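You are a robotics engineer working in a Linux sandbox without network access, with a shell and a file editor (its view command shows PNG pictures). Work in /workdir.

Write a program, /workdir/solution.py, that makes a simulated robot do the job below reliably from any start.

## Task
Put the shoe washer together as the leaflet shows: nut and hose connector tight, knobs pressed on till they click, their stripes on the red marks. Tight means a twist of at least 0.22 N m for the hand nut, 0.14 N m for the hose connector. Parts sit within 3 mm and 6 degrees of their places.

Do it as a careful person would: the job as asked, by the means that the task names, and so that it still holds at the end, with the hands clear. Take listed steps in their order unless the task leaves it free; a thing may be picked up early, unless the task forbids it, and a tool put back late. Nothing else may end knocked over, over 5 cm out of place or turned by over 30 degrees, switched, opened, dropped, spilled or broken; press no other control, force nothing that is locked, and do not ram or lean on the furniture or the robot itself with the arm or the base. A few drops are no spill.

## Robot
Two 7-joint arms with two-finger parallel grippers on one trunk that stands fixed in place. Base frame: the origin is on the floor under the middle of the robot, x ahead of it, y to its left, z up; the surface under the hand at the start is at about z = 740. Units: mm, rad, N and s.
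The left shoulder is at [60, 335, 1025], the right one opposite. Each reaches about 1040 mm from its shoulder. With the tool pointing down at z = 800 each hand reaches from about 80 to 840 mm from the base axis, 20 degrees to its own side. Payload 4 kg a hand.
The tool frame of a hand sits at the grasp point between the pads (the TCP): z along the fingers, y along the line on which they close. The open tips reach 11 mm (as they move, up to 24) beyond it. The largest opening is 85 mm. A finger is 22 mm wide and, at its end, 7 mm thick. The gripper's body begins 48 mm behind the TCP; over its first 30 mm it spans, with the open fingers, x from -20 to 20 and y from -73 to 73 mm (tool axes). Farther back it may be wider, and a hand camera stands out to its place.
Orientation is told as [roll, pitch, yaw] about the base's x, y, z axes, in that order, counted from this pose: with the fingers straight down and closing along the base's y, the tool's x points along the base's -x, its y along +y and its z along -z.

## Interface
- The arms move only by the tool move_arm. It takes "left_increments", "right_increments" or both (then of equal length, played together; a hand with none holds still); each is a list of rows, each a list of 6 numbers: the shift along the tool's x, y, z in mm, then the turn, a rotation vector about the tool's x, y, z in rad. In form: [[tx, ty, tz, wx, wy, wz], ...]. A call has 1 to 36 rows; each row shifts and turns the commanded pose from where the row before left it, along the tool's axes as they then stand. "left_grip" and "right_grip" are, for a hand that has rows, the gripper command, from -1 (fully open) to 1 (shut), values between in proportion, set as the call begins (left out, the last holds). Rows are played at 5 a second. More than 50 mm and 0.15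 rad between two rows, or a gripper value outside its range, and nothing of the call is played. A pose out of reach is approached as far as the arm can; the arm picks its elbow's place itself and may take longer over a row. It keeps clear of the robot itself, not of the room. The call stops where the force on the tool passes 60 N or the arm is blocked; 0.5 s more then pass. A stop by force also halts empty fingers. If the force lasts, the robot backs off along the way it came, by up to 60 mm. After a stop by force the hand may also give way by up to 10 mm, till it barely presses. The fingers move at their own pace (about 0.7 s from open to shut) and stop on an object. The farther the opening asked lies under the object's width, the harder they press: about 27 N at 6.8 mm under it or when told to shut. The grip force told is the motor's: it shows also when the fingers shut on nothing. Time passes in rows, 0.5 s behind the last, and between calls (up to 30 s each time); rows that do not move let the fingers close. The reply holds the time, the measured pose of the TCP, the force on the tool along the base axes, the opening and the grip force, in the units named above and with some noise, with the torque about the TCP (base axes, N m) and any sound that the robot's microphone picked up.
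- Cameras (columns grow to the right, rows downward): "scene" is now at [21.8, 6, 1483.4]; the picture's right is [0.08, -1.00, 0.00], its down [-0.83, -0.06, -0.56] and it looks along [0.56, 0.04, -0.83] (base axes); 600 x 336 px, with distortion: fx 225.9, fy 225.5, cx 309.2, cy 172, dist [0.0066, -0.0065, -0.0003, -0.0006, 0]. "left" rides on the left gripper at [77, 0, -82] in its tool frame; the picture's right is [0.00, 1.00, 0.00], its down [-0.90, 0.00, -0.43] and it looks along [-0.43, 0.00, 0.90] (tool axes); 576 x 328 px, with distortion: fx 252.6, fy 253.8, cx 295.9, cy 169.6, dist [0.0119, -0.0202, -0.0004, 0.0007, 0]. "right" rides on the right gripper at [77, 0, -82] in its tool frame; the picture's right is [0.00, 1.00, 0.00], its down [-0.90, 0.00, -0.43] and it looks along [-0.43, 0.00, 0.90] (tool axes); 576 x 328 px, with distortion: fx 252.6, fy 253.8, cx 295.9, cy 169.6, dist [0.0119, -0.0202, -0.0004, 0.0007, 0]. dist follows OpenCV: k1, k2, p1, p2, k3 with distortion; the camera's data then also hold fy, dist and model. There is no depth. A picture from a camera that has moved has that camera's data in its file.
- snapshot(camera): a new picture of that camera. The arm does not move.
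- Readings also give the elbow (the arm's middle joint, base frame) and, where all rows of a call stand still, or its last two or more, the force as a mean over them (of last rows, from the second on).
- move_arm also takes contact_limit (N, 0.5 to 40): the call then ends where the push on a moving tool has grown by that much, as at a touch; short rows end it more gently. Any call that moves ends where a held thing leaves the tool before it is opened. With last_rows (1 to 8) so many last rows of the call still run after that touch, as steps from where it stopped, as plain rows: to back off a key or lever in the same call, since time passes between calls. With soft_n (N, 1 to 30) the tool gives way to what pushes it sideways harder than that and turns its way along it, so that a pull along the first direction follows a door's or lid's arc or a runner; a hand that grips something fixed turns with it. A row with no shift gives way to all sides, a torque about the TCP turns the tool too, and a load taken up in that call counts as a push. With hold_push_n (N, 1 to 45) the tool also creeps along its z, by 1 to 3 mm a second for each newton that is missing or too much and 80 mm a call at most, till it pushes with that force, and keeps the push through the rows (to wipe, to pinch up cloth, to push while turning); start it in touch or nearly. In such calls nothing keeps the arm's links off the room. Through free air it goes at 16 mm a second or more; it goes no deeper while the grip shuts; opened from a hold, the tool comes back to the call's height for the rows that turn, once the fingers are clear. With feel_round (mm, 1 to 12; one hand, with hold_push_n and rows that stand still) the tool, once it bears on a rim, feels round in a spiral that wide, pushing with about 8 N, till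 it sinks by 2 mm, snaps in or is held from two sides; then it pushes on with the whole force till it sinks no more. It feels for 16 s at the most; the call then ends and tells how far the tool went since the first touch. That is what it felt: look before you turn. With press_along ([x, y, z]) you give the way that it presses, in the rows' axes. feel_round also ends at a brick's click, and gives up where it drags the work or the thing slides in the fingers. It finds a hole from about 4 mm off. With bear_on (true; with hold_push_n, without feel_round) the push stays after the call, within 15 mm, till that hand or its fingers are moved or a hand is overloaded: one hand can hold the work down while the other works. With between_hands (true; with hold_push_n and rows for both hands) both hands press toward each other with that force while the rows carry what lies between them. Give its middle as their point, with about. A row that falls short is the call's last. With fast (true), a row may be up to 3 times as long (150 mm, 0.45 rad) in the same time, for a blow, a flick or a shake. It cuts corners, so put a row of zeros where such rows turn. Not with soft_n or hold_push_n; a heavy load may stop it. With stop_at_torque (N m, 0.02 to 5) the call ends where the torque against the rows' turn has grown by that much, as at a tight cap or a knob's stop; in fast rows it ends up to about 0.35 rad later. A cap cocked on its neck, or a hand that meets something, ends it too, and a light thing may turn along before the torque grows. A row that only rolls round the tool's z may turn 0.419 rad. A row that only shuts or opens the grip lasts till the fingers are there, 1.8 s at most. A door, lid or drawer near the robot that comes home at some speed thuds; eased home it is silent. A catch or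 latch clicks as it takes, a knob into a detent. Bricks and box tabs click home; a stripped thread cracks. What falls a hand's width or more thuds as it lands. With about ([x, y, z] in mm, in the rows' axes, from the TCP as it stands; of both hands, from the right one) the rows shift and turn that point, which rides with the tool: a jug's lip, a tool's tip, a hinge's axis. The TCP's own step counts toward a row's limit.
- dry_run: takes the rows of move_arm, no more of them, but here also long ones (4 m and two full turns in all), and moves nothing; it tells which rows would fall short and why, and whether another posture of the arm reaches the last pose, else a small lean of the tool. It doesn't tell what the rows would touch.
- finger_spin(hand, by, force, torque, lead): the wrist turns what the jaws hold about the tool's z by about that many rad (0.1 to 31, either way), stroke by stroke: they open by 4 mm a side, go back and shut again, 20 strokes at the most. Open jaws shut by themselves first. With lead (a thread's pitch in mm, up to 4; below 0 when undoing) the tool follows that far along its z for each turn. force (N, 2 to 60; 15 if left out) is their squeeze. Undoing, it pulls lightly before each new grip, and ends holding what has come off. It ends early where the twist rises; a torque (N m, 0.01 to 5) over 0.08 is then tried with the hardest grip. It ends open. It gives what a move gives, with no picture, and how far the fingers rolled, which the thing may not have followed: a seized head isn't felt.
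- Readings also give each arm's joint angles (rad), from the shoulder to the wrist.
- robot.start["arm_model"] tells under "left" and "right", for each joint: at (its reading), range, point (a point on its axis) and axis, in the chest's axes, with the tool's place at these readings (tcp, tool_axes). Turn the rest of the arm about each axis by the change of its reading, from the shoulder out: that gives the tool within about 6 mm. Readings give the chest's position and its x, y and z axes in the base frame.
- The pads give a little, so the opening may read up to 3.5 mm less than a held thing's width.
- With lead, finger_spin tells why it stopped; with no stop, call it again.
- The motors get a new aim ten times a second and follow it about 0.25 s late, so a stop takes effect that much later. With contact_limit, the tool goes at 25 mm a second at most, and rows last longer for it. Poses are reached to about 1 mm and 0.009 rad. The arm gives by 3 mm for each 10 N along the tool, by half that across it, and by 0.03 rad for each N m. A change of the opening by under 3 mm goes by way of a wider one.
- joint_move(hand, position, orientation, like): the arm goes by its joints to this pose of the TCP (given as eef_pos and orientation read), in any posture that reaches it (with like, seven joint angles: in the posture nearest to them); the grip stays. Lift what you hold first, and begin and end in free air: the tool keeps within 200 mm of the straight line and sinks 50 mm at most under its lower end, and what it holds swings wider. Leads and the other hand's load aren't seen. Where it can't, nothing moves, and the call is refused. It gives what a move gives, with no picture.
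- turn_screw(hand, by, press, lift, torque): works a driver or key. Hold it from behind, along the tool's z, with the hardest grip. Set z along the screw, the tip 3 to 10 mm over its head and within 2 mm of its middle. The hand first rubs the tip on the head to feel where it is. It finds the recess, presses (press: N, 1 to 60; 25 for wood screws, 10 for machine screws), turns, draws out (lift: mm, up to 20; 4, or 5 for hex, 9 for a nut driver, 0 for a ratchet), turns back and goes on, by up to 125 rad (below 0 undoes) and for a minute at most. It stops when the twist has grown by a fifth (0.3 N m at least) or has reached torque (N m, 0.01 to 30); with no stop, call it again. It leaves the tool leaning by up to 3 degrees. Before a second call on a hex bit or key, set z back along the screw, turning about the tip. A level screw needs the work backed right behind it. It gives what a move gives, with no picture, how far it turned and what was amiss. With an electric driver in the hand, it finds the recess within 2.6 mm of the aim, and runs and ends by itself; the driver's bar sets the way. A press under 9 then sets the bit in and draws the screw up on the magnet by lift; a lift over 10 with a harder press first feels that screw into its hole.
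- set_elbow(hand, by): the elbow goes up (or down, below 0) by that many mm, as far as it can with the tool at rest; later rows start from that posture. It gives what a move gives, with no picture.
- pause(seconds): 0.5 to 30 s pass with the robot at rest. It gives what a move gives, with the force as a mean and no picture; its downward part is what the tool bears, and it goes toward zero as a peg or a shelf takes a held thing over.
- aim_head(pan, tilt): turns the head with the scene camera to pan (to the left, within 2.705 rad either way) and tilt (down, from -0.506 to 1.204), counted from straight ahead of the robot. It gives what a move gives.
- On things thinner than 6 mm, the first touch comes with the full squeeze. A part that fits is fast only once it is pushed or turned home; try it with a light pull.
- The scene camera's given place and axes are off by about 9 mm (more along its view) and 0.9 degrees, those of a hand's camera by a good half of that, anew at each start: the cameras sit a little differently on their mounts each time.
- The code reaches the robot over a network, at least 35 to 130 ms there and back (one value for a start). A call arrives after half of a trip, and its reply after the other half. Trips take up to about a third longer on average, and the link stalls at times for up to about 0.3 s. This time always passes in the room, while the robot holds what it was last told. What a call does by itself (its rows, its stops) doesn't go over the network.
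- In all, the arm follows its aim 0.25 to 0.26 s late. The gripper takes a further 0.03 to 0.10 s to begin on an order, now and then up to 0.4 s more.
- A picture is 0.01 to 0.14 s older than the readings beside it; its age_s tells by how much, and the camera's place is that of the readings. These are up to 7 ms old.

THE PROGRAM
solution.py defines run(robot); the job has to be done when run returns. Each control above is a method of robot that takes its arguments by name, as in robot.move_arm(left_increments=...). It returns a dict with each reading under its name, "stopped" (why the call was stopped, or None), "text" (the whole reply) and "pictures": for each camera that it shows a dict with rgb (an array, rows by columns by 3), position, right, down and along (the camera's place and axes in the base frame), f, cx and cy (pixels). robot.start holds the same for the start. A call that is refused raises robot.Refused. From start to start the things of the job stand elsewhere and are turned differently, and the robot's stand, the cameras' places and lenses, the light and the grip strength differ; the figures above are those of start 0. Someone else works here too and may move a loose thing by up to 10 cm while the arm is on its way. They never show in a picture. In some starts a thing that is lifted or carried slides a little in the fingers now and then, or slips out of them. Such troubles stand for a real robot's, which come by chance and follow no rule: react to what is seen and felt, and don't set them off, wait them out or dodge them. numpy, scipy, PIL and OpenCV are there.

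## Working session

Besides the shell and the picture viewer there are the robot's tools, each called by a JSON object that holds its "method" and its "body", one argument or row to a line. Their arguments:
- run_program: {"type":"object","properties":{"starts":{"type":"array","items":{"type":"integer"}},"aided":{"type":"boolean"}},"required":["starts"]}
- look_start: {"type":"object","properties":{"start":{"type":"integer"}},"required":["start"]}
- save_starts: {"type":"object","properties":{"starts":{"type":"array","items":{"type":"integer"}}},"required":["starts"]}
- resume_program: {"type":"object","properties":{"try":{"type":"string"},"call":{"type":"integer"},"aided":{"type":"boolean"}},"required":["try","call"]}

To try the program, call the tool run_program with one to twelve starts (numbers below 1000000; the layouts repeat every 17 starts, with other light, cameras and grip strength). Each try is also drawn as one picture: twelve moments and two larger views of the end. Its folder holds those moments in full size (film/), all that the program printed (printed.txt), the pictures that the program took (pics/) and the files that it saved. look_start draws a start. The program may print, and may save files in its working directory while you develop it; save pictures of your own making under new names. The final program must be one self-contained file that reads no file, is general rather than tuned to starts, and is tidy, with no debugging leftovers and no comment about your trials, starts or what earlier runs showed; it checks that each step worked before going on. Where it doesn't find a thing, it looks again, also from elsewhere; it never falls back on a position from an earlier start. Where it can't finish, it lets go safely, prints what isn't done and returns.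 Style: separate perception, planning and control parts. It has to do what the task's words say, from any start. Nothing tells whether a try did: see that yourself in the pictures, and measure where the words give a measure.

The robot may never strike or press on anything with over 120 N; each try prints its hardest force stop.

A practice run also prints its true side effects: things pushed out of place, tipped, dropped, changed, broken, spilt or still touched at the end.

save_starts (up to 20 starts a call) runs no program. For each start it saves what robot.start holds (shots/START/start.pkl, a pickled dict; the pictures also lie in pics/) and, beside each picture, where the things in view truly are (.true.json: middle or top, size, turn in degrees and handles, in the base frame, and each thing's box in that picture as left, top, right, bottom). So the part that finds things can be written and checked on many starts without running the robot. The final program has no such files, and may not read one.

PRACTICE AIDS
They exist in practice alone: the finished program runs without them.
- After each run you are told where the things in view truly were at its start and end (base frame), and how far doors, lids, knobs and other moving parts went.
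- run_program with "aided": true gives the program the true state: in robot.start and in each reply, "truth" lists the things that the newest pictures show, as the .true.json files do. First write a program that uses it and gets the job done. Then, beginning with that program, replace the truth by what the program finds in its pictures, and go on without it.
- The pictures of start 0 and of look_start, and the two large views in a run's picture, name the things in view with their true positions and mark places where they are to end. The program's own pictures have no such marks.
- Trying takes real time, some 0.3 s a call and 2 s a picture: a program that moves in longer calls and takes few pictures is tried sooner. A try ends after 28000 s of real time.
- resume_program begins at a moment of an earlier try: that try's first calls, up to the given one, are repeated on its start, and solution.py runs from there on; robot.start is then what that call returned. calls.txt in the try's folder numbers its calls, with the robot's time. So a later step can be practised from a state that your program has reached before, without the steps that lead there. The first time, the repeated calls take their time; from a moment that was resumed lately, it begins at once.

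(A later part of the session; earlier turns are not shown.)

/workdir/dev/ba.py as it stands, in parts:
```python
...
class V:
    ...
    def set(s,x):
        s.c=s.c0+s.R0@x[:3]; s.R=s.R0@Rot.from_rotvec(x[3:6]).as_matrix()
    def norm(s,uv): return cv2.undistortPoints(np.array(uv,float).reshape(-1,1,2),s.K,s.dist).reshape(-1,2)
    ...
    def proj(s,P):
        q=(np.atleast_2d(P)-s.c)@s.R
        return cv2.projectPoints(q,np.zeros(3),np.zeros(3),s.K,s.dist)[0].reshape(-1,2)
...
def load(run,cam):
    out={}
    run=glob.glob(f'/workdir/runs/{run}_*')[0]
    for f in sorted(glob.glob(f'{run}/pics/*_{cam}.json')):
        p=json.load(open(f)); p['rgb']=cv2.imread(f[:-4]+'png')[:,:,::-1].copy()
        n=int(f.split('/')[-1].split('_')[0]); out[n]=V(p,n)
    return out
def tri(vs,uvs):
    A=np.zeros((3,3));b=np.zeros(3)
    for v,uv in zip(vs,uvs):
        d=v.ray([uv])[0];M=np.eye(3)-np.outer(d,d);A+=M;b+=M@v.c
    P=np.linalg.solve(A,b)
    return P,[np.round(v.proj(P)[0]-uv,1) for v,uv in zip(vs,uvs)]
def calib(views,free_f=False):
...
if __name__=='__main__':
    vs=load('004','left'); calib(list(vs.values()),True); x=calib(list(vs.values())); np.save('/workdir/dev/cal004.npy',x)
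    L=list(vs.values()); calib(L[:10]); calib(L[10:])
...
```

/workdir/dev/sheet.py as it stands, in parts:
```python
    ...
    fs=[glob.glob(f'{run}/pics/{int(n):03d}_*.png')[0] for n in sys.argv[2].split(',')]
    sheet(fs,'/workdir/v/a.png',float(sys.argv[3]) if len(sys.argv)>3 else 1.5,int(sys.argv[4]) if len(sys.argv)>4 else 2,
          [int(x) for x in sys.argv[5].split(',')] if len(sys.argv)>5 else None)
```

```bash
cd /workdir; python3 -c "
import pickle,glob,numpy as np
log=pickle.load(open(glob.glob('/workdir/runs/004_*/log.pkl')[0],'rb'))
r=log[-1][2]; print(r.keys(), r['text']); print({k:v for k,v in r['pictures']['left'].items() if k!='rgb'})
for t in log:
  print([(x['name'][:9]) for x in t[2]['truth']])
print(log[-1][2]['truth'][:2])
" | cut -c1-500
cat > dev/zoom.py <<'EOF'
import cv2,numpy as np
def zoom(v,box,s=6,gain=1.0,step=10,draw=None):
    x0,y0,x1,y1=box
    M=np.array([[s,0,(0.5-x0)*s-0.5],[0,s,(0.5-y0)*s-0.5]],float)
    im=cv2.warpAffine(v.rgb[:,:,::-1],M,((x1-x0)*s,(y1-y0)*s),flags=cv2.INTER_CUBIC)
    if gain!=1: im=np.clip(255*(im/255.)**(1/gain),0,255).astype(np.uint8)
    im=np.ascontiguousarray(im)
    T=lambda p:(np.array(p)-[x0,y0]+0.5)*s-0.5
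    if step:
      for x in range(-(-x0//step)*step,x1,step):
        X=int(T([x,0])[0]); cv2.line(im,(X,0),(X,8),(0,255,255),1); cv2.putText(im,str(x),(X-12,20),0,.38,(0,255,255),1)
        for y in range(-(-y0//step)*step,y1,step): cv2.circle(im,(X,int(T([0,y])[1])),1,(255,0,255),-1)
      for y in range(-(-y0//step)*step,y1,step):
        Y=int(T([0,y])[1]); cv2.line(im,(0,Y),(8,Y),(0,255,255),1); cv2.putText(im,str(y),(10,Y+4),0,.38,(0,255,255),1)
    if draw is not None:
        for poly in draw:
            cv2.polylines(im,[np.round(T(v.proj(poly))*16).astype(np.int32)],False,(0,0,255),1,cv2.LINE_AA,4)
    return im
def ortho(v,origin,ex,ey,rx,ry,s=8,gain=1.0,step=5):
    """picture warped on a plane; axes in mm"""
    X,Y=np.meshgrid(np.arange(rx[0],rx[1],1/s),np.arange(ry[1],ry[0],-1/s))
    P=np.array(origin,float)+X.reshape(-1,1)*np.array(ex,float)+Y.reshape(-1,1)*np.array(ey,float)
    q=(P-v.c)@v.R; n=q[:,:2]/q[:,2:]; r2=(n**2).sum(1); k1,k2,p1,p2,_=v.dist; f=1+k1*r2+k2*r2**2
    u=(n[:,0]*f+2*p1*n[:,0]*n[:,1]+p2*(r2+2*n[:,0]**2))*v.K[0,0]+v.K[0,2]; w=(n[:,1]*f+p1*(r2+2*n[:,1]**2)+2*p2*n[:,0]*n[:,1])*v.K[1,1]+v.K[1,2]
    im=cv2.remap(np.ascontiguousarray(v.rgb[:,:,::-1]),u.reshape(X.shape).astype(np.float32),w.reshape(X.shape).astype(np.float32),cv2.INTER_CUBIC)
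    if gain!=1: im=np.clip(255*(im/255.)**(1/gain),0,255).astype(np.uint8)
    if step:
      for x in range(int(-(-rx[0]//step)*step),int(rx[1]),step):
        Xp=int(round((x-rx[0])*s))
        if x%(2*step)==0: cv2.putText(im,str(x),(Xp-10,12),0,.38,(0,255,255),1)
        for y in range(int(-(-ry[0]//step)*step),int(ry[1]),step):
            Yp=int(round((ry[1]-y)*s)); cv2.circle(im,(Xp,Yp),1 if x%(2*step)==0 and y%(2*step)==0 else 0,(255,0,255),-1)
      for y in range(int(-(-ry[0]//step)*step),int(ry[1]),step):
        if y%(2*step)==0: cv2.putText(im,str(y),(0,int(round((ry[1]-y)*s))+4),0,.38,(0,255,255),1)
    return im
def grid(ims,cols,out='/workdir/v/a.png'):
    H=max(i.shape[0] for i in ims);W=max(i.shape[1] for i in ims)
    ims=[cv2.copyMakeBorder(i,0,H-i.shape[0]+3,0,W-i.shape[1]+3,0) for i in ims]
    while len(ims)%cols: ims.append(ims[0]*0)
    cv2.imwrite(out,np.vstack([np.hstack(ims[i:i+cols]) for i in range(0,len(ims),cols)]))
EOF
cat > dev/m1.py <<'EOF'
from ba import *; from zoom import *
vs=load('004','left'); x=np.load('/workdir/dev/cal004.npy')
for v in vs.values(): v.set(x)
# rough triangulation from sheet coords (scale 1.6*0.9734)
k=1/1.6/0.9734
def uv(n,X,Y):
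    idx=[8,13,27,32,37,48,55,60].index(n); return ((X-(idx%2)*897.5)*k-.2,(Y-(idx//2)*511)*k-.2)
def t(name,*a):
    P,e=tri([vs[n] for n,_,_ in a],[uv(*q) for q in a]); print(name,P.round(1),e)
t('flange',(8,460,243),(13,1362,247),(27,452,759),(32,1351,695),(37,467,1206))
t('studtop',(8,460,287),(13,1365,295),(27,441,791),(32,1331,910),(37,404,1348))
t('knob1 mark',(13,1015,444),(48,1353,1178),(55,403,1708))
t('knob2 mark',(13,998,346),(48,1244,1224),(55,283,1760))
t('shaft1 top',(13,1039,453),(48,1336,1141),(55,375,1667))
t('shaft2 top',(13,1023,353),(48,1215,1194),(55,243,1729))
t('inlet top',(13,983,91),(48,1017,1284),(55,37,1824))
t('rail corner',(8,423,503),(13,1113,321),(27,333,1015)) 
t('rail corner',(8,493,503),(13,1113,321)) 
t('rail corner',(8,423,503),(13,1108,243)) 
t('rail g corner',(8,712,327),(13,1391,508),(27,713,703)) 
t('rail g corner',(8,717,248),(27,680,618)) 
t('foot',(8,436,358),(13,1238,222),(37,300,1112)) 
t('foot',(8,481,358),(13,1240,272),(37,293,1188)) 
EOF
cd dev; python3 m1.py
```

```text
dict_keys(['stopped', 'text', 'taken', 'truth', 'pictures']) taken
{'position': array([ 677.1,  174.3, 1028.6]), 'right': array([ 0.4085,  0.9122, -0.0326]), 'down': array([ 0.5836, -0.2335,  0.7778]), 'along': array([ 0.7018, -0.3367, -0.6277]), 'f': 252.6, 'cx': 295.9, 'cy': 169.6, 'fy': 253.8, 'dist': array([ 0.0119, -0.0202, -0.0004,  0.0007,  0.    ]), 'model': 'radial', 'age_s': 0.035}
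['shoe wash', 'wall brus', 'wall brus', 'lint filt', 'wall brus', 'wall brus', 'wall brus', 'lint filt', 'wall brus', 'wash disc', 'black bru', 'orange br', 'spindle s', 'yellow br', 'soap cup', 'hand nut']
['shoe wash', 'wall brus', 'wall brus', 'lint filt', 'wall brus', 'wall brus', 'wall brus', 'lint filt', 'wall brus', 'wash disc', 'black bru', 'orange br', 'spindle s', 'yellow br', 'soap cup', 'hand nut']
['shoe wash', 'wall brus', 'wall brus', 'lint filt', 'wall brus', 'wall brus', 'wall brus', 'lint filt', 'wall brus', 'wash disc', 'black bru', 'orange br', 'spindle s', 'yellow br', 'soap cup', 'hand nut']
['shoe wash', 'wall brus', 'wall brus', 'lint filt', 'wall brus', 'wall brus', 'wall brus', 'lint filt', 'wall brus', 'wash disc', 'black bru', 'orange br', 'spindle s', 'yellow br', 'soap cup', 'hand nut']
['shoe wash', 'wall brus', 'wall brus', 'lint filt', 'wall brus', 'wall brus', 'wall brus', 'lint filt', 'wall brus', 'wash disc', 'black bru', 'orange br', 'spindle s', 'yellow br', 'soap cup', 'hand nut']
['shoe wash', 'wall brus', 'wall brus', 'lint filt', 'wall brus', 'wall brus', 'wall brus', 'lint filt', 'wall brus', 'wash disc', 'black bru', 'orange br', 'spindle s', 'yellow br', 'soap cup', 'hand nut']
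['shoe wash', 'wall brus', 'wall brus', 'lint filt', 'wall brus', 'wall brus', 'wall brus', 'lint filt', 'wall brus', 'wash disc', 'black bru', 'orange br', 'spindle s', 'yellow br', 'soap cup', 'hand nut']
['shoe wash', 'wall brus', 'wall brus', 'lint filt', 'wall brus', 'wall brus', 'wall brus', 'lint filt', 'wall brus', 'wash disc', 'black bru', 'orange br', 'spindle s', 'yellow br', 'soap cup', 'hand nut']
['shoe wash', 'wall brus', 'wall brus', 'lint filt', 'wall brus', 'wall brus', 'wall brus', 'lint filt', 'wall brus', 'wash disc', 'black bru', 'orange br', 'spindle s', 'yellow br', 'soap cup', 'hand nut']
['shoe wash', 'wall brus', 'wall brus', 'lint filt', 'wall brus', 'wall brus', 'wall brus', 'lint filt', 'wall brus', 'wash disc', 'black bru', 'orange br', 'spindle s', 'yellow br', 'soap cup', 'hand nut']
['shoe wash', 'wall brus', 'wall brus', 'lint filt', 'wall brus', 'wall brus', 'wall brus', 'lint filt', 'wall brus', 'wash disc', 'black bru', 'orange br', 'spindle s', 'yellow br', 'soap cup', 'hand nut']
['shoe wash', 'wall brus', 'wall brus', 'lint filt', 'wall brus', 'wall brus', 'wall brus', 'lint filt', 'wall brus', 'wash disc', 'black bru', 'spindle s', 'orange br', 'spindle s', 'yellow br', 'soap cup']
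['shoe wash', 'wall brus', 'wall brus', 'lint filt', 'wall brus', 'wall brus', 'wall brus', 'lint filt', 'wall brus', 'wash disc', 'black bru', 'orange br', 'spindle s', 'yellow br', 'soap cup', 'hand nut']
['shoe wash', 'wall brus', 'wall brus', 'lint filt', 'wall brus', 'wall brus', 'wall brus', 'lint filt', 'wall brus', 'wash disc', 'black bru', 'orange br', 'spindle s', 'yellow br', 'soap cup', 'hand nut']
['shoe wash', 'wall brus', 'wall brus', 'lint filt', 'wall brus', 'wall brus', 'wall brus', 'lint filt', 'wall brus', 'wash disc', 'black bru', 'spindle s', 'orange br', 'spindle s', 'yellow br', 'soap cup']
['shoe wash', 'wall brus', 'wall brus', 'lint filt', 'wall brus', 'wall brus', 'wall brus', 'lint filt', 'wall brus', 'wash disc', 'black bru', 'orange br', 'spindle s', 'yellow br', 'soap cup', 'hand nut']
['shoe wash', 'wall brus', 'wall brus', 'lint filt', 'wall brus', 'wall brus', 'wall brus', 'lint filt', 'wall brus', 'wash disc', 'black bru', 'orange br', 'spindle s', 'yellow br', 'soap cup', 'hand nut']
['shoe wash', 'wall brus', 'wall brus', 'lint filt', 'wall brus', 'wall brus', 'wall brus', 'lint filt', 'wall brus', 'wash disc', 'black bru', 'spindle s', 'orange br', 'spindle s', 'yellow br', 'soap cup']
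['shoe wash', 'wall brus', 'wall brus', 'lint filt', 'wall brus', 'wall brus', 'wall brus', 'lint filt', 'wall brus', 'wash disc', 'black bru', 'spindle s', 'orange br', 'spindle s', 'yellow br', 'soap cup']
['shoe wash', 'wall brus', 'wall brus', 'lint filt', 'wall brus', 'wall brus', 'wall brus', 'lint filt', 'wall brus', 'wash disc', 'black bru', 'spindle s', 'orange br', 'spindle s', 'yellow br', 'soap cup']
[{'name': 'shoe washer', 'centre': [482.0, 0.0, 863.0], 'size': [318.0, 381.0, 247.0], 'yaw': -90.0, 'tilt': 0, 'foot_top_z': [740.0, 987.0]}, {'name': 'wall brush', 'centre': [415.0, 527.0, 825.0], 'size': [40.0, 32.0, 171.0], 'yaw': 37.0, 'tilt': 0, 'foot_top_z': [740.0, 911.0]}]
flange [ 4.499e+02 -2.000e-01  7.951e+02] [array([-0.4,  0.2]), array([-0.2, -0.2]), array([-0.1, -0.1]), array([-0. , -0.1]), array([0.8, 0.6])]
studtop [4.496e+02 1.000e-01 9.681e+02] [array([-0.4,  1.3]), array([0.8, 0.6]), array([-0.1,  0.3]), array([-0.7, -1.7]), array([0.1, 0.3])]
knob1 mark [661.2 100.1 974. ] [array([-0.3, -0.1]), array([-0.2, -0.5]), array([0.3, 0.2])]
knob2 mark [661.3  36.2 973.9] [array([-0.2,  0. ]), array([-0.3, -0. ]), array([ 0.4, -0.2])]
shaft1 top [640.8 100.5 980.5] [array([-0. ,  0.1]), array([-1. , -0.4]), array([1.1, 0.5])]
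shaft2 top [640.   35.9 982. ] [array([-0.4, -0. ]), array([-0.3,  0.1]), array([ 0.4, -0.5])]
inlet top [638.9 -99.6 984.3] [array([1.3, 0.6]), array([-0.4,  0.1]), array([0.3, 0.9])]
rail corner [ 486.7  -24.6 1094. ] [array([-34.1,  21. ]), array([77.8, 11.3]), array([35.4, 41.3])]
rail corner [602.8  24.5 957.5] [array([0.1, 0.2]), array([ 0.2, -0.1])]
rail corner [600.6 -23.3 959.6] [array([-0.2, -0.3]), array([-0.4,  0.3])]
rail g corner [ 445.1   96.8 1036. ] [array([-8.9, -1. ]), array([-12.8,  22.2]), array([-25.9, -10.1])]
rail g corner [427.9 158.3 947.5] [array([-0.3,  0.1]), array([ 0.2, -0.3])]
foot [494.6 -41.5 945.2] [array([-26.1,  -7.8]), array([36.2, -3.4]), array([-33.6,  93.6])]
foot [505.  -15.  934.1] [array([-28.4,  -2.7]), array([ 26.2, -10.5]), array([-3. , 82.4])]
```

```bash
cd /workdir/dev; cat > m2.py <<'EOF'
from ba import *; from zoom import *
vs=load('004','left'); x=np.load('/workdir/dev/cal004.npy')
for v in vs.values(): v.set(x)
def sweep(views,pts,zs):
    best=[]
    for z in zs:
        P=np.c_[pts,np.full(len(pts),z)]; S=[]
        for v in views:
            uv=v.proj(P).astype(np.float32); g=cv2.cvtColor(v.rgb,cv2.COLOR_RGB2GRAY).astype(np.float32)
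            s=cv2.remap(g,uv[:,:1],uv[:,1:],cv2.INTER_LINEAR).ravel(); S.append((s-s.mean())/s.std())
        C=np.corrcoef(S); best.append(C[np.triu_indices(len(S),1)].mean())
    return zs[int(np.argmax(best))],max(best)
def patch(x0,x1,y0,y1): 
    X,Y=np.meshgrid(np.arange(x0,x1,.5),np.arange(y0,y1,.5)); return np.c_[X.ravel(),Y.ravel()]
print('console',sweep([vs[i] for i in (48,50,55,41,43)],patch(650,668,20,56),np.arange(965,980,.25)))
print('console',sweep([vs[i] for i in (48,50,55,13)],patch(650,668,20,56),np.arange(965,980,.25)))
print('flange',sweep([vs[i] for i in (8,13,15,18,27)],patch(425,475,-25,25),np.arange(780,810,.25)))
print('rail',sweep([vs[i] for i in (8,11,13,15,18)],patch(420,480,-155,-135),np.arange(940,975,.25)))
print('rail',sweep([vs[i] for i in (8,11,13,15,18)],patch(420,480,135,155),np.arange(940,975,.25)))
ims=[]
for z in (956,):
  for n in (8,13,18,37):
    ims.append(ortho(vs[n],[450,0,z],[0,1,0],[-1,0,0],(-40,40),(-170,-110),s=8,gain=1.3))
  for n in (8,13,18,15):
    ims.append(ortho(vs[n],[450,0,z],[1,0,0],[0,1,0],(-40,40),(-170,-110),s=8,gain=1.5))
grid(ims,3)
EOF
python3 m2.py
```

```text
console (np.float64(974.0), np.float64(0.866751497099689))
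console (np.float64(973.5), np.float64(0.7611788422200236))
flange (np.float64(805.5), np.float64(0.447049165432101))
rail (np.float64(958.5), np.float64(0.8466877626040545))
rail (np.float64(956.75), np.float64(0.4808363062898449))
```

View /workdir/v/a.png

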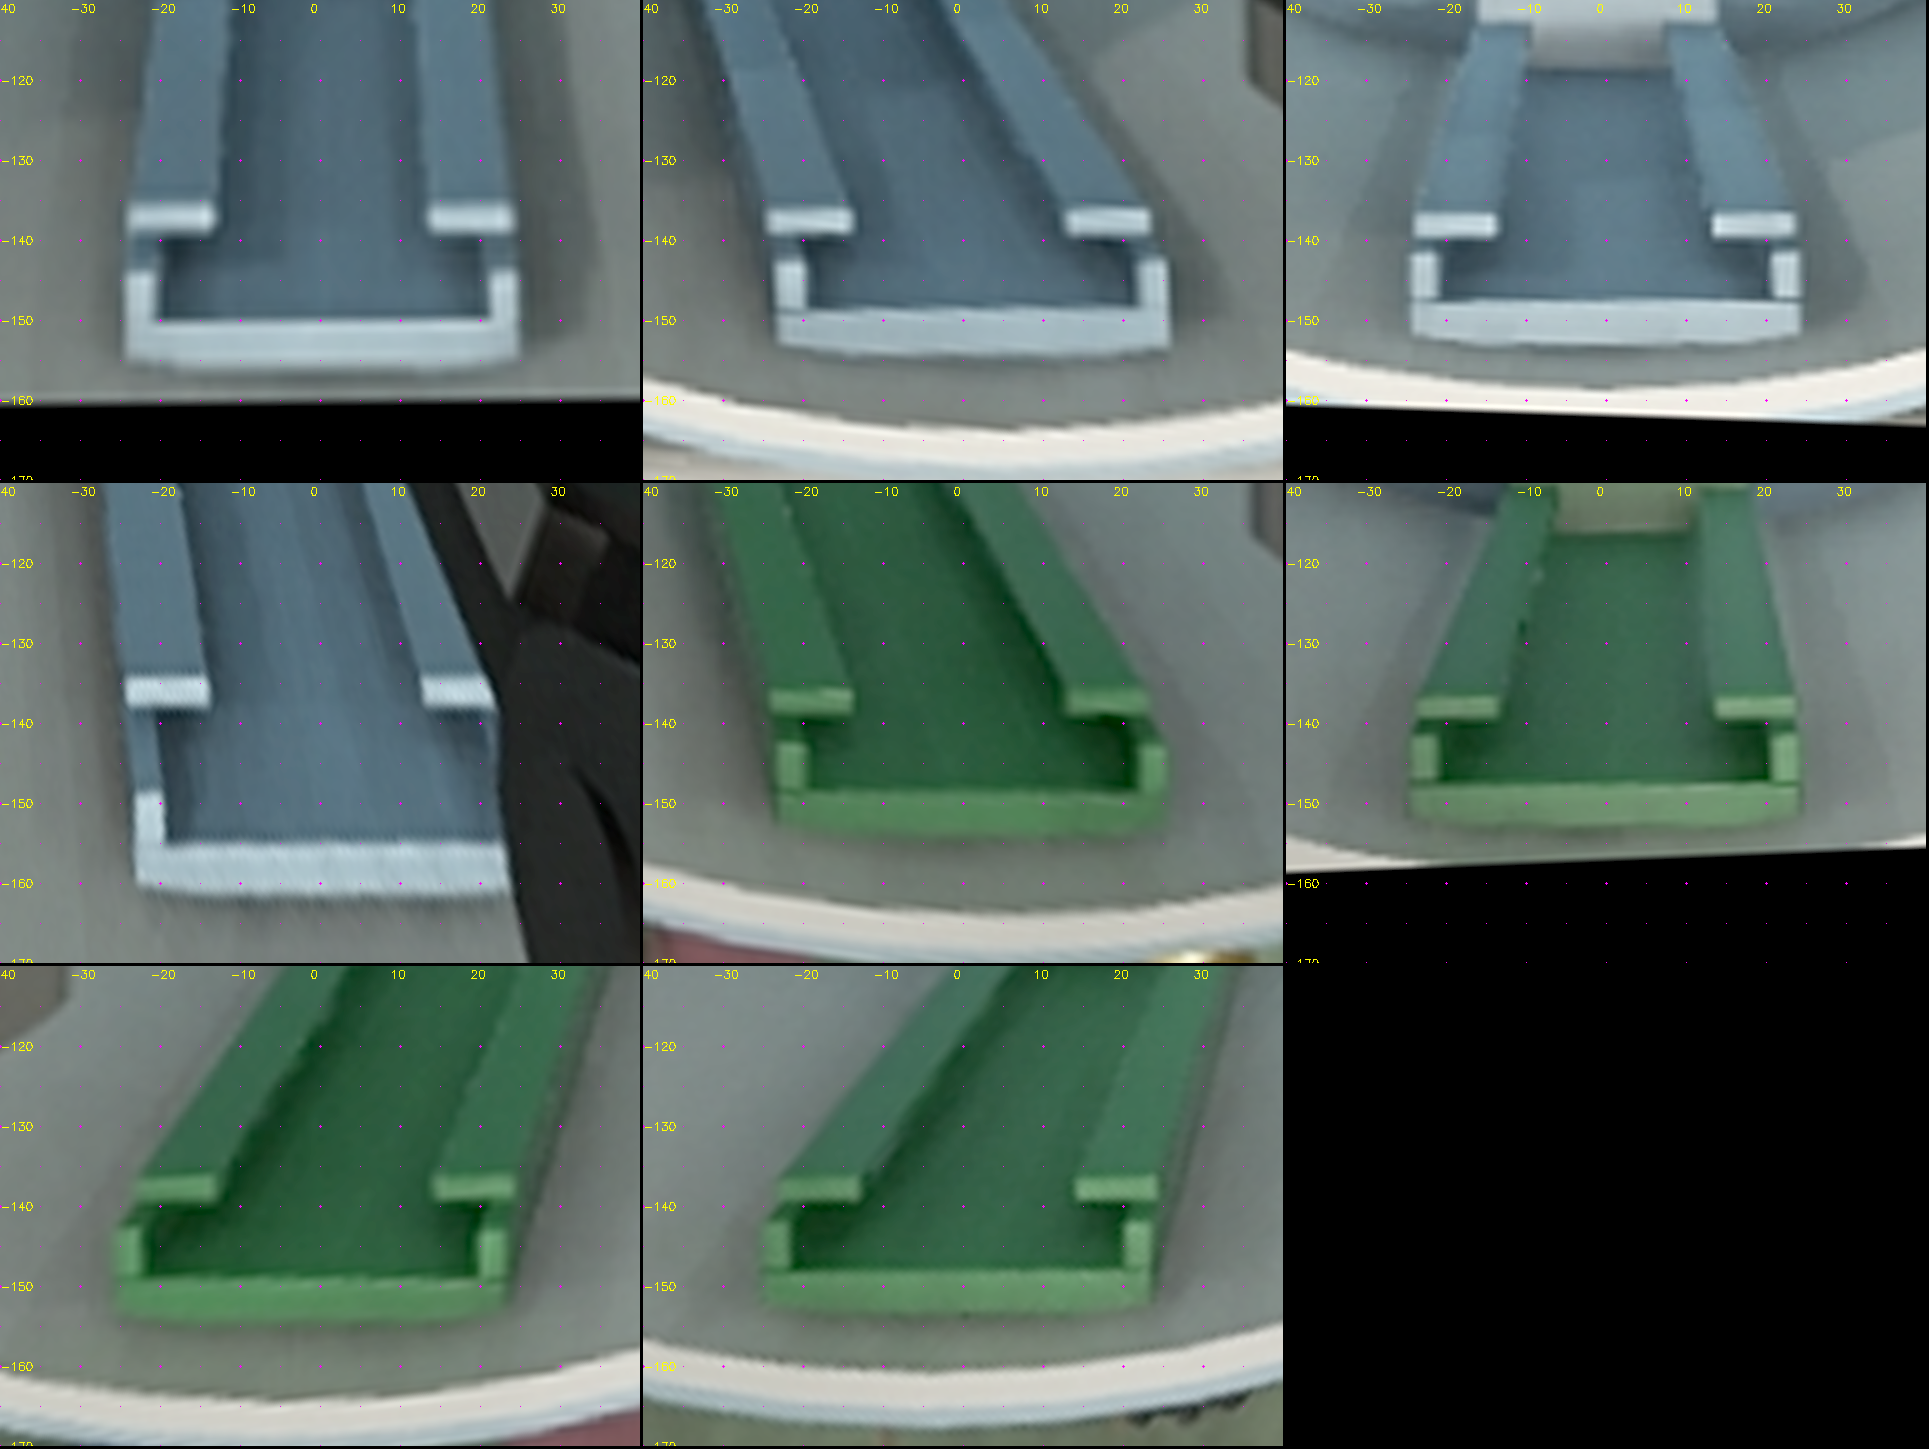

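```bash
cd /workdir; cat > dev/probe_base.py <<'EOF'
import numpy as np, pickle, os, time
from scipy.spatial.transform import Rotation as Rot
R0=np.diag([-1.,1,-1])
def ori(r,p,y): return Rot.from_euler('xyz',[r,p,y]).as_matrix()@R0
def split(R):
    z=R[:,2]; ax=np.cross([0,0,-1.],z); s=np.linalg.norm(ax); t=ax/s*np.arctan2(s,-z[2]) if s>1e-9 else np.zeros(3)
    M=Rot.from_rotvec(-t).as_matrix()@R@R0
    return t,np.arctan2(M[1,0],M[0,0])
def join(t,y): return Rot.from_rotvec(t).as_matrix()@ori(0,0,y)
SH={'left':np.array([60,335,1025.]),'right':np.array([60,-335,1025.])}
class P:
    def __init__(s,robot):
        s.r=robot; s.last=robot.start; s.log=[]
        s.cur={h:s.pose(h) for h in('left','right')}
    def pose(s,h,r=None):
        r=r or s.last
        return np.array(r[h+'_eef_pos']), Rot.from_euler('xyz',r[h+'_orientation']).as_matrix()@R0
    def unwrap(s,h,p,R):
        t,y=split(R); w=p-309.5*R[:,2]-SH[h]; az=np.arctan2(w[1],w[0])
        return t,az+(y-az)%(2*np.pi)
    def go(s,h,p,R=None,step=45,still=0,v=True,grip=None,**kw):
        p0,Rc=s.cur[h]; p=np.array(p,float)
        if R is None: R=Rc
        t0,y0=s.unwrap(h,p0,Rc); t1,y1=s.unwrap(h,p,R)
        if kw.pop('short',False) or Rot.from_matrix(Rc.T@R).magnitude()<0.2: y1=y0+(y1-y0+np.pi)%(2*np.pi)-np.pi
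        n=int(max(1,np.ceil(np.linalg.norm(p-p0)/step),np.ceil(np.hypot(np.linalg.norm(t1-t0)*1.2,y1-y0)/0.135)))
        rows=[];Rk=Rc
        for i in range(1,n+1):
            Rn=join(t0+(t1-t0)*i/n,y0+(y1-y0)*i/n)
            rows.append([float(x) for x in list(Rk.T@(p-p0)/n)+list(Rot.from_matrix(Rk.T@Rn).as_rotvec())]); Rk=Rn
        rows+=[[0]*6]*still
        if grip is not None: kw[h+'_grip']=grip
        for k in range(0,len(rows),36):
            r=s.last=s.r.move_arm(**{h+'_increments':rows[k:k+36]},**kw)
            if r['stopped']: break
        s.cur[h]=(p,R)
        q,Q=s.pose(h)
        if r['stopped'] or np.linalg.norm(q-p)>8 or Rot.from_matrix(Q@R.T).magnitude()>0.03 or 'hold_push_n' in kw: s.cur[h]=(q,Q)
        if v: print('go',h[0],np.round(p,1).tolist(),'err',np.round(q-p,1).tolist(),np.round(Rot.from_matrix(Q@R.T).as_rotvec(),3).tolist(),'F',r[h+'_ft_force'],'open',r[h+'_opening'],r[h+'_grasp_force'],r['stopped'],[(k,r[k]) for k in r if k not in s.r.start and k!='truth' and 'allow' not in k])
        return r
    def grip(s,h,w,still=4):
        return s.go(h,*s.cur[h],still=still,grip=float(np.clip(1-2*w/85,-1,1)))
    def snap(s,h,tag=''):
        r=s.r.snapshot(camera=h)
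        s.log.append((tag,h,r,s.last)); return r
    def look(s,h,target,dist,yaw,pitch,tag='',up=None):
        R=ori(0,pitch,yaw)
        al=R@np.array([-.43,0,.903]); c=np.array(target)-al*dist
        p=c-R@np.array([77,0,-82.])
        if up:
            s.go(h,[*s.cur[h][0][:2],up],v=False); s.go(h,[*p[:2],up],R,v=False)
        s.go(h,p,R,still=2); return s.snap(h,tag)
    def save(s,name='log.pkl'):
        pickle.dump(s.log,open(name,'wb'))
EOF
cat dev/probe_base.py > solution.py; cat >> solution.py <<'EOF'
def run(robot):
    s=P(robot)
    r=robot.dry_run(left_increments=[[-100,0,0,0,0,0]]*5); print(r)
    r=robot.dry_run(left_increments=[[-10,0,0,0,0,0]]*2); print(r)
    r=robot.dry_run(left_increments=[[0,0,0,0,0,1.]]*2); print(r)
    # gripper seen by the other hand
    s.go('right',[430,-120,1100],ori(0,0,-0.0))
    s.go('left',[430,230,1130],ori(0,-1.0,-1.57+0.2),short=True,still=2); s.snap('left','grip'); s.snap('scene')
    s.grip('right',40); s.snap('left','grip')
    s.go('right',[430,-120,1100],ori(0,0,-1.57),still=2); s.snap('left','grip')
    s.grip('right',85); s.snap('left','grip')
    s.grip('right',0); s.snap('left','grip'); s.snap('right','shut')
    s.go('right',[430,-120,1100],ori(0,0,-3.14),still=2); s.snap('left','grip')
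    s.grip('right',20); s.snap('left','grip'); s.snap('right','20')
    s.grip('right',85)
    s.go('left',[430,300,1130],ori(0,0,0.3),short=True)
    s.go('right',[430,-330,1100],ori(0,0,-1))
    # parts on the left
    for yaw in (0.9,2.2,3.7,5.2): s.look('left',[415,527,880],190,yaw,0.05,'brush')
    for yaw in (1.5,): s.look('left',[415,527,850],250,yaw,-0.5,'brush',up=1050)
    for yaw in (1.2,2.4): s.look('left',[649,195,890],190,yaw+3,0.0,'filter',up=1050)
    s.look('left',[621,325,755],150,0.6,0,'nut',up=1000); s.look('left',[621,325,755],150,0.6,-0.4,'nut')
    s.look('left',[612,497,755],140,0.7,0.1,'knob'); s.look('left',[612,497,755],150,0.7,-0.4,'knob')
    s.look('left',[354,258,760],200,0.3,0.3,'disc',up=1000); s.look('left',[354,258,760],200,0.3,-0.4,'disc')
    s.look('left',[480,240,760],190,0.3,0.0,'spacer')
    s.go('left',[400,330,1100],ori(0,0,0.3))
    s.look('right',[291,-239,760],170,-0.3,0.3,'ring',up=1000); s.look('right',[291,-239,760],170,-0.3,-0.4,'ring')
    s.look('right',[448,-300,760],170,-0.3,0.1,'cup');s.look('right',[448,-300,760],190,-0.3,-0.45,'cup')
    s.look('right',[545,-318,755],150,-0.3,0.0,'conn');s.look('right',[545,-318,755],160,-0.3,-0.4,'conn')
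    s.look('right',[550,-330,800],330,-1.5,0.0,'x',up=1050);s.look('right',[450,-330,800],330,-3,0.0,'x');s.look('right',[450,-330,800],330,-4.5,0.0,'x')
    s.go('right',[450,-250,1060],ori(0,0,-0.3))
    s.look('right',[640,-80,980],130,-0.3,-0.2,'inlet');s.look('right',[640,-80,980],140,-1.6,-0.1,'inlet')
    s.go('right',[430,-330,1100],ori(0,0,-1))
    s.look('left',[640,80,980],130,0.2,-0.2,'shaft');s.look('left',[640,80,980],130,1.57,0.1,'shaft')
    s.go('left',[560,300,1100],ori(0,0,0.3))
    s.look('left',[790,400,780],260,0.25,-0.5,'leaf');s.look('left',[790,280,780],260,0.25,-0.5,'leaf')
    s.save()
EOF
```

```text
(no output)
```

{"method": "run_program", "body": {
  "starts": [0]
}}

```text
start 0: the program ran to its end; ended at 156 s after 100 calls; force stops 0; side effects: none; picture: runs/005_start0/film.png
truly, at the start (base frame, mm): shoe washer middle [482.0, 0.0, 863.0], turned -90.0 degrees; wall brush middle [415.0, 527.0, 825.0], turned 37.0 degrees; wall brush middle [325.0, 496.0, 825.0], turned -11.0 degrees; lint filter middle [649.0, 195.0, 825.0], turned 89.0 degrees; wall brush middle [581.0, 200.0, 825.0], turned -111.0 degrees; wall brush middle [290.0, -410.0, 835.0], turned -90.0 degrees; wall brush middle [366.0, -465.0, 825.0], turned 172.0 degrees; lint filter middle [719.0, -444.0, 825.0], turned 17.0 degrees; wall brush middle [552.0, -230.0, 825.0], turned -35.0 degrees; wash disc middle [354.0, 258.0, 755.0], turned -86.0 degrees; black brush ring middle [448.0, -232.0, 755.0], turned -80.0 degrees; orange brush ring middle [707.0, -254.0, 755.0], turned 86.0 degrees; spindle spacer middle [493.0, 232.0, 748.0], turned -99.0 degrees; yellow brush ring middle [291.0, -239.0, 755.0], turned -35.0 degrees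; soap cup middle [448.0, -326.0, 758.0], turned -97.0 degrees; hand nut middle [621.0, 325.0, 751.0], turned 168.0 degrees
truly, at the end (base frame, mm): shoe washer middle [482.0, 0.0, 863.0], turned -90.0 degrees; wall brush middle [415.0, 527.0, 825.0], turned 37.0 degrees; wall brush middle [325.0, 496.0, 825.0], turned -11.0 degrees; lint filter middle [649.0, 195.0, 825.0], turned 89.0 degrees; wall brush middle [581.0, 200.0, 825.0], turned -111.0 degrees; wall brush middle [290.0, -410.0, 835.0], turned -90.0 degrees; wall brush middle [366.0, -465.0, 825.0], turned 172.0 degrees; lint filter middle [719.0, -444.0, 825.0], turned 17.0 degrees; wall brush middle [514.0, -312.0, 758.0], turned -42.0 degrees; wash disc middle [354.0, 258.0, 755.0], turned -86.0 degrees; black brush ring middle [448.0, -232.0, 755.0], turned -80.0 degrees; spindle spacer middle [760.0, 37.0, 748.0], turned 160.0 degrees; orange brush ring middle [707.0, -254.0, 755.0], turned 86.0 degrees; spindle spacer middle [493.0, 232.0, 748.0], turned -99.0 degrees; yellow brush ring middle [291.0, -239.0, 755.0], turned -35.0 degrees; soap cup middle [380.0, -299.0, 758.0], turned -159.0 degrees
])]
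go r [556.9, -321.7, 808.4] err [1.7, 1.9, -2.1] [0.003, 0.003, -0.002] F [0.5, 0.7, 0.5] open 85.2 0.0 None [('left_mean force', [-0.33, -0.14, 0.16]), ('right_mean force', [0.07, -0.19, 0.5])]
go r [529.0, -313.0, 815.7] err [0.3, -0.1, -0.8] [0.001, 0.002, -0.004] F [0.5, -0.1, 0.5] open 85.2 0.1 None [('left_mean force', [0.14, 0.13, -0.16]), ('right_mean force', [0.29, 0.01, 0.21])]
go r [545.4, -265.3, 1016.0] err [-0.3, 0.9, -1.9] [-0.005, 0.005, 0.003] F [-0.3, -0.7, 0.0] open 85.2 0.1 None [('left_mean force', [-0.02, -0.15, -0.42]), ('right_mean force', [0.57, 0.19, -0.93])]
go r [514.3, -320.8, 1016.0] err [1.3, 0.2, -0.8] [0.001, 0.004, 0.002] F [-0.1, -0.9, -0.1] open 85.2 0.0 None [('left_mean force', [0.11, -0.11, -0.12]), ('right_mean force', [-0.08, -0.15, -0.5])]
go r [463.7, -393.4, 1016.0] err [0.8, 0.7, -0.3] [0.001, 0.004, 0.003] F [0.2, -0.6, 0.0] open 85.2 0.1 None [('left_mean force', [0.14, 0.18, 0.09]), ('right_mean force', [-0.43, 0.05, -0.21])]
go r [450.0, -250.0, 1060.0] err [2.1, 2.0, -0.2] [-0.004, 0.003, 0.002] F [0.6, 0.2, 0.5] open 85.2 0.1 None []
go r [653.0, -84.0, 1018.9] err [1.4, 1.2, 0.6] [-0.003, 0.002, 0.002] F [-0.1, 0.1, -0.2] open 85.2 0.0 None [('left_mean force', [-0.02, 0.15, -0.13]), ('right_mean force', [0.71, 0.37, 0.3])]
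go r [639.6, -92.3, 1025.9] err [1.3, 0.7, -0.9] [0.002, 0.005, 0.001] F [0.3, 0.8, -0.5] open 85.2 0.1 None [('left_mean force', [0.22, 0.05, -0.12]), ('right_mean force', [0.32, -0.1, 0.22])]
go r [430.0, -330.0, 1100.0] err [3.2, 1.7, 0.9] [0.003, 0.002, -0.002] F [0.4, 0.8, -0.1] open 85.2 0.0 None []
go l [653.4, 82.7, 1018.9] err [1.8, 2.0, -1.4] [-0.001, 0.003, 0.001] F [0.7, 0.9, 0.5] open 85.1 0.1 None [('left_mean force', [0.75, -0.3, -0.29]), ('right_mean force', [-0.14, -0.07, -0.21])]
go l [640.0, 104.5, 1013.1] err [0.2, 0.3, -0.5] [-0.001, 0.003, 0.004] F [0.3, 0.6, 0.9] open 85.1 0.1 None [('left_mean force', [-0.11, -0.36, 0.25]), ('right_mean force', [0.33, -0.1, 0.0])]
go l [560.0, 300.0, 1100.0] err [-0.2, 0.3, -0.6] [0.001, 0.003, -0.0] F [-0.6, -1.1, -0.7] open 85.1 0.1 None []
go l [689.4, 374.3, 897.4] err [-1.3, -0.4, 1.6] [0.001, 0.004, 0.004] F [-0.3, 0.6, 0.1] open 85.1 0.0 None [('left_mean force', [1.11, 0.08, -0.55]), ('right_mean force', [0.29, 0.01, 0.0])]
go l [689.4, 254.3, 897.4] err [-1.4, 0.7, -0.7] [0.001, 0.004, 0.004] F [0.1, -0.6, -0.2] open 85.1 0.1 None [('left_mean force', [0.2, -0.71, 0.21]), ('right_mean force', [-0.23, -0.34, 0.47])]
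```

```bash
cd /workdir; head -3 runs/005_start0/printed.txt | cut -c1-900; ls runs/005_start0/pics/*.png | xargs -n1 basename | tr '\n' ' '; python3 -c "
import pickle
log=pickle.load(open('runs/005_start0/log.pkl','rb'))
print([(t,h[0]) for t,h,_,_ in log])"; grep -v "err \[-\?[0-3]\.[0-9], -\?[0-3]\.[0-9], -\?[0-3]\.[0-9]\]" runs/005_start0/printed.txt | cut -c1-250 | tail -n +4
```

```text
{'stopped': None, 'text': 'left hand would fall short: row 3, 4, 5 (row 3: joint 6 at its end (1 is at the shoulder); short by 58.0 mm and 0.0 rad; no clear posture reaches the last pose from here)', 'left hand would fall short': 'row 3, 4, 5 (row 3: joint 6 at its end (1 is at the shoulder); short by 58.0 mm and 0.0 rad; no clear posture reaches the last pose from here)', 'pictures': {}}
{'stopped': None, 'text': 'every row is in reach', 'every row is in reach': '', 'pictures': {}}
{'stopped': None, 'text': 'left hand would fall short: row 2 (row 2: joint 6, 7 at its end (1 is at the shoulder); short by 1.0 mm and 0.646 rad; another posture of the arm reaches the last pose)', 'left hand would fall short': 'row 2 (row 2: joint 6, 7 at its end (1 is at the shoulder); short by 1.0 mm and 0.646 rad; another posture of the arm reaches the last pose)', 'pictures': {}}
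000_left.png 000_right.png 000_scene.png 007_left.png 008_scene.png 010_left.png 013_left.png 015_left.png 017_left.png 018_right.png 021_left.png 023_left.png 024_right.png 031_left.png 033_left.png 036_left.png 038_left.png 043_left.png 048_left.png 053_left.png 058_left.png 060_left.png 063_left.png 065_left.png 070_left.png 072_left.png 075_left.png 081_right.png 083_right.png 086_right.png 088_right.png 091_right.png 093_right.png 098_right.png 100_right.png 103_right.png 107_right.png 109_right.png 113_left.png 115_left.png 119_left.png 121_left.png [('grip', 'l'), ('', 's'), ('grip', 'l'), ('grip', 'l'), ('grip', 'l'), ('grip', 'l'), ('shut', 'r'), ('grip', 'l'), ('grip', 'l'), ('20', 'r'), ('brush', 'l'), ('brush', 'l'), ('brush', 'l'), ('brush', 'l'), ('brush', 'l'), ('filter', 'l'), ('filter', 'l'), ('nut', 'l'), ('nut', 'l'), ('knob', 'l'), ('knob', 'l'), ('disc', 'l'), ('disc', 'l'), ('spacer', 'l'), ('ring', 'r'), ('ring', 'r'), ('cup', 'r'), ('cup', 'r'), ('conn', 'r'), ('conn', 'r'), ('x', 'r'), ('x', 'r'), ('x', 'r'), ('inlet', 'r'), ('inlet', 'r'), ('shaft', 'l'), ('shaft', 'l'), ('leaf', 'l'), ('leaf', 'l')]
go l [309.4, 244.2, 847.3] err [8.7, 2.0, 1.8] [-0.026, 0.084, 0.0] F [-0.4, 0.1, -0.2] open 85.1 0.1 None [('left hand out of reach, approached as far as the arm can', 'row 7 (row 7: joint 4 at its end (1 is at the shoulder); short by 9.0 mm and 0.0
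go r [267.8, -231.8, 827.4] err [17.3, -6.4, 0.7] [0.079, 0.253, -0.002] F [-0.4, 0.9, -0.2] open 85.2 0.1 None [('right hand out of reach, approached as far as the arm can', 'row 5 (row 5: joint 4 at its end (1 is at the shoulder); short by 5.0 mm a
```

```bash
cd /workdir/dev; cat > m3.py <<'EOF'
from ba import *; from zoom import *
vl=load('005','left'); vr=load('005','right')
x=np.load('/workdir/dev/cal004.npy')
for v in vl.values(): v.set(x)
xr=calib([v for n,v in vr.items() if n>=98]); np.save('cal005r.npy',xr)
for v in vr.values(): v.set(xr)
o=[430,-120,1100]
ims=[ortho(vl[n],o,[-1,0,0],[0,0,1],(-130,130),(-40,240),s=2.3,gain=1.8,step=10) for n in (7,10,13,15,17,23)]
grid(ims,3)
print(vl[7].c)
EOF
python3 m3.py
```

```text
516 154 rms 0.29 x [ 3.4190e-01  2.7892e+00 -4.8296e+00  9.5000e-03 -2.3000e-03 -6.0000e-03] sd [5.2820e-01 2.2242e+00 3.5484e+00 2.1000e-03 1.2000e-03 2.3000e-03]
[ 409.08512315  332.88074882 1107.78737305]
```

View /workdir/v/a.png

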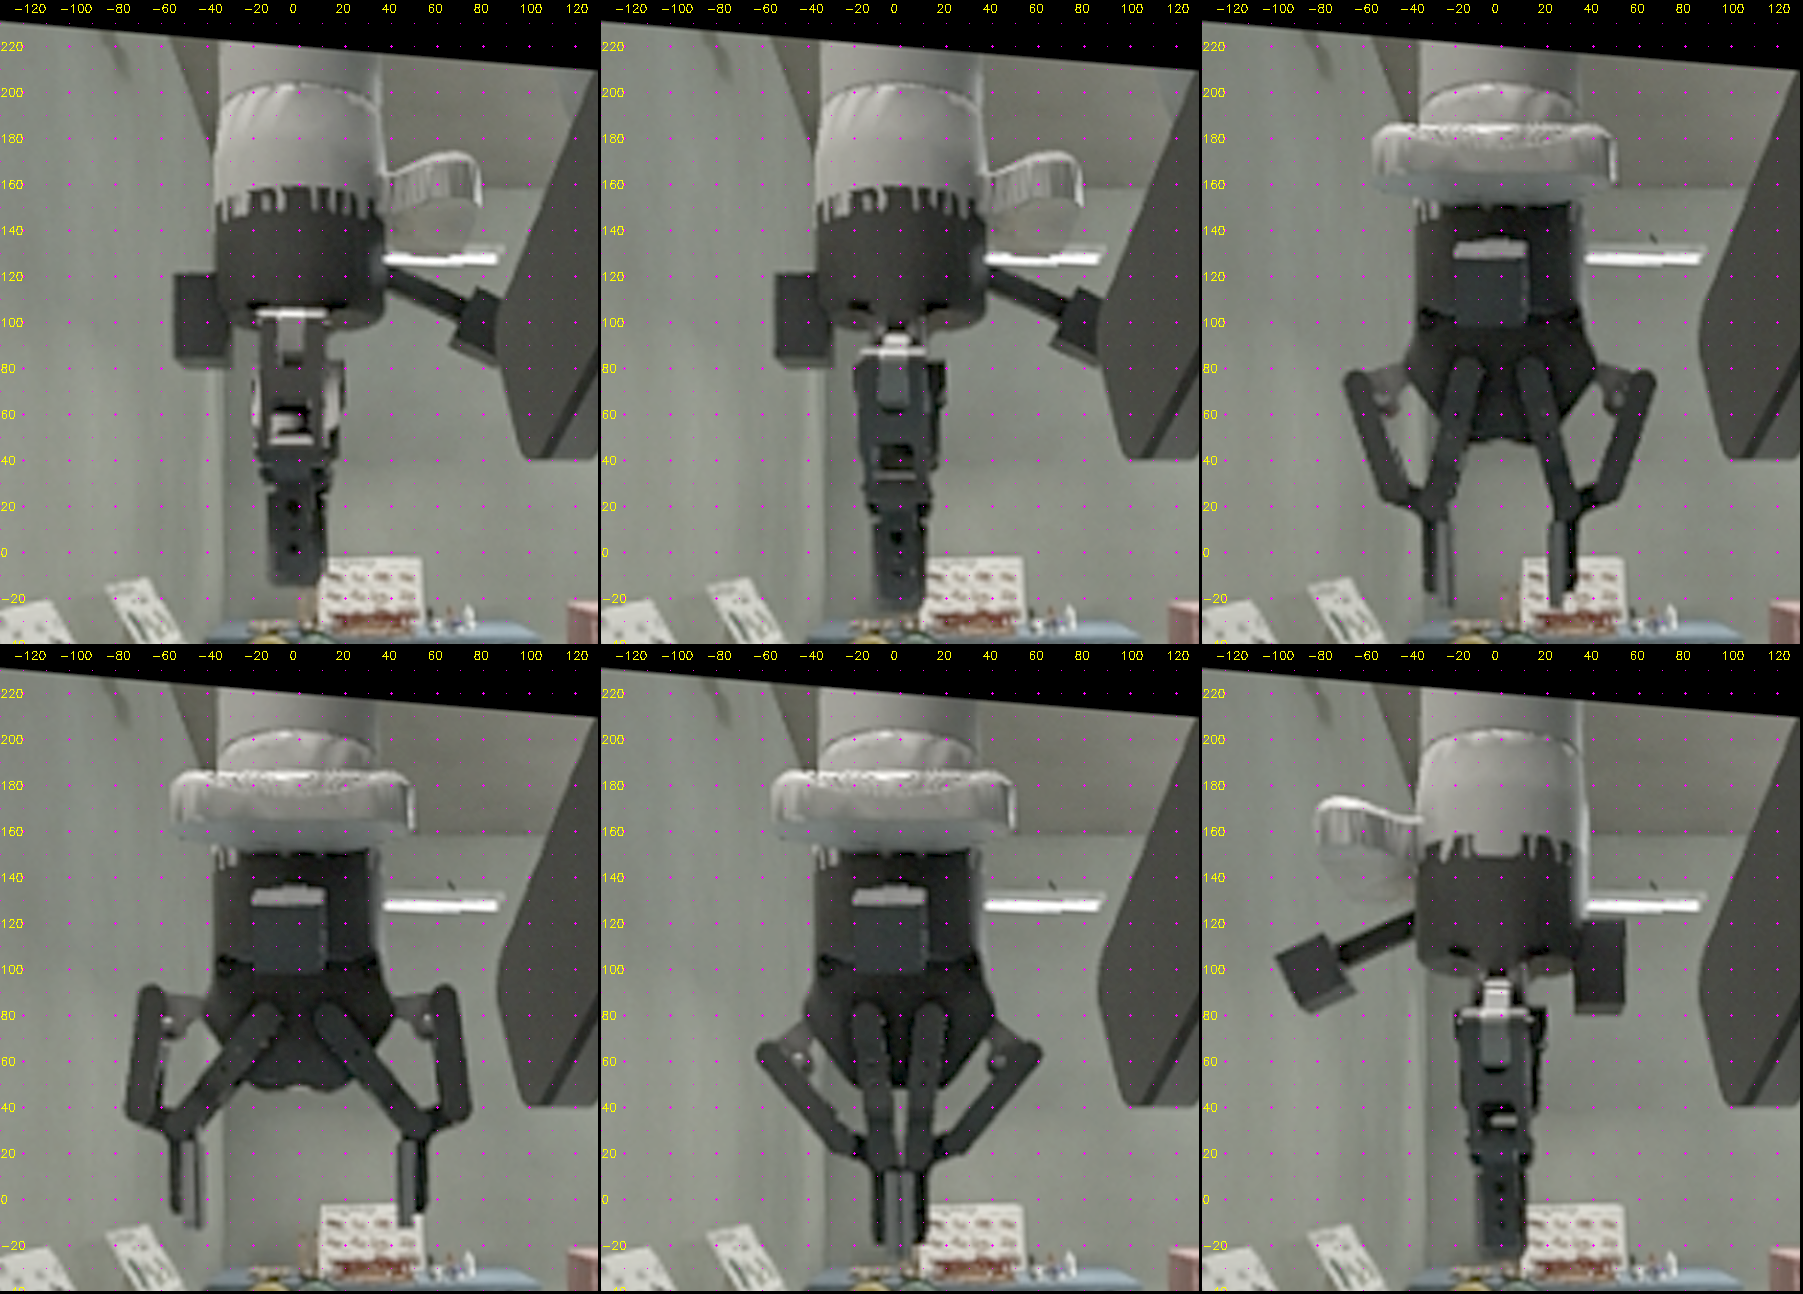

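```bash
cd /workdir/dev; cat > m4.py <<'EOF'
from ba import *; from zoom import *
vl=load('005','left'); vr=load('005','right')
x=np.load('/workdir/dev/cal004.npy'); xr=np.load('cal005r.npy')
for v in vl.values(): v.set(x)
for v in vr.values(): v.set(xr)
EOF
cat > t.py <<'EOF'
from m4 import *
ims=[zoom(vl[n],(206,10,386,230),s=3,gain=1.4) for n in (31,33,36,38)]+[zoom(vl[43],(206,60,386,280),s=3,gain=1.4)]+[zoom(vl[53],(206,10,386,230),s=3,gain=1.4)]
grid(ims,3)
EOF
python3 t.py
```

```text
(no output)
```

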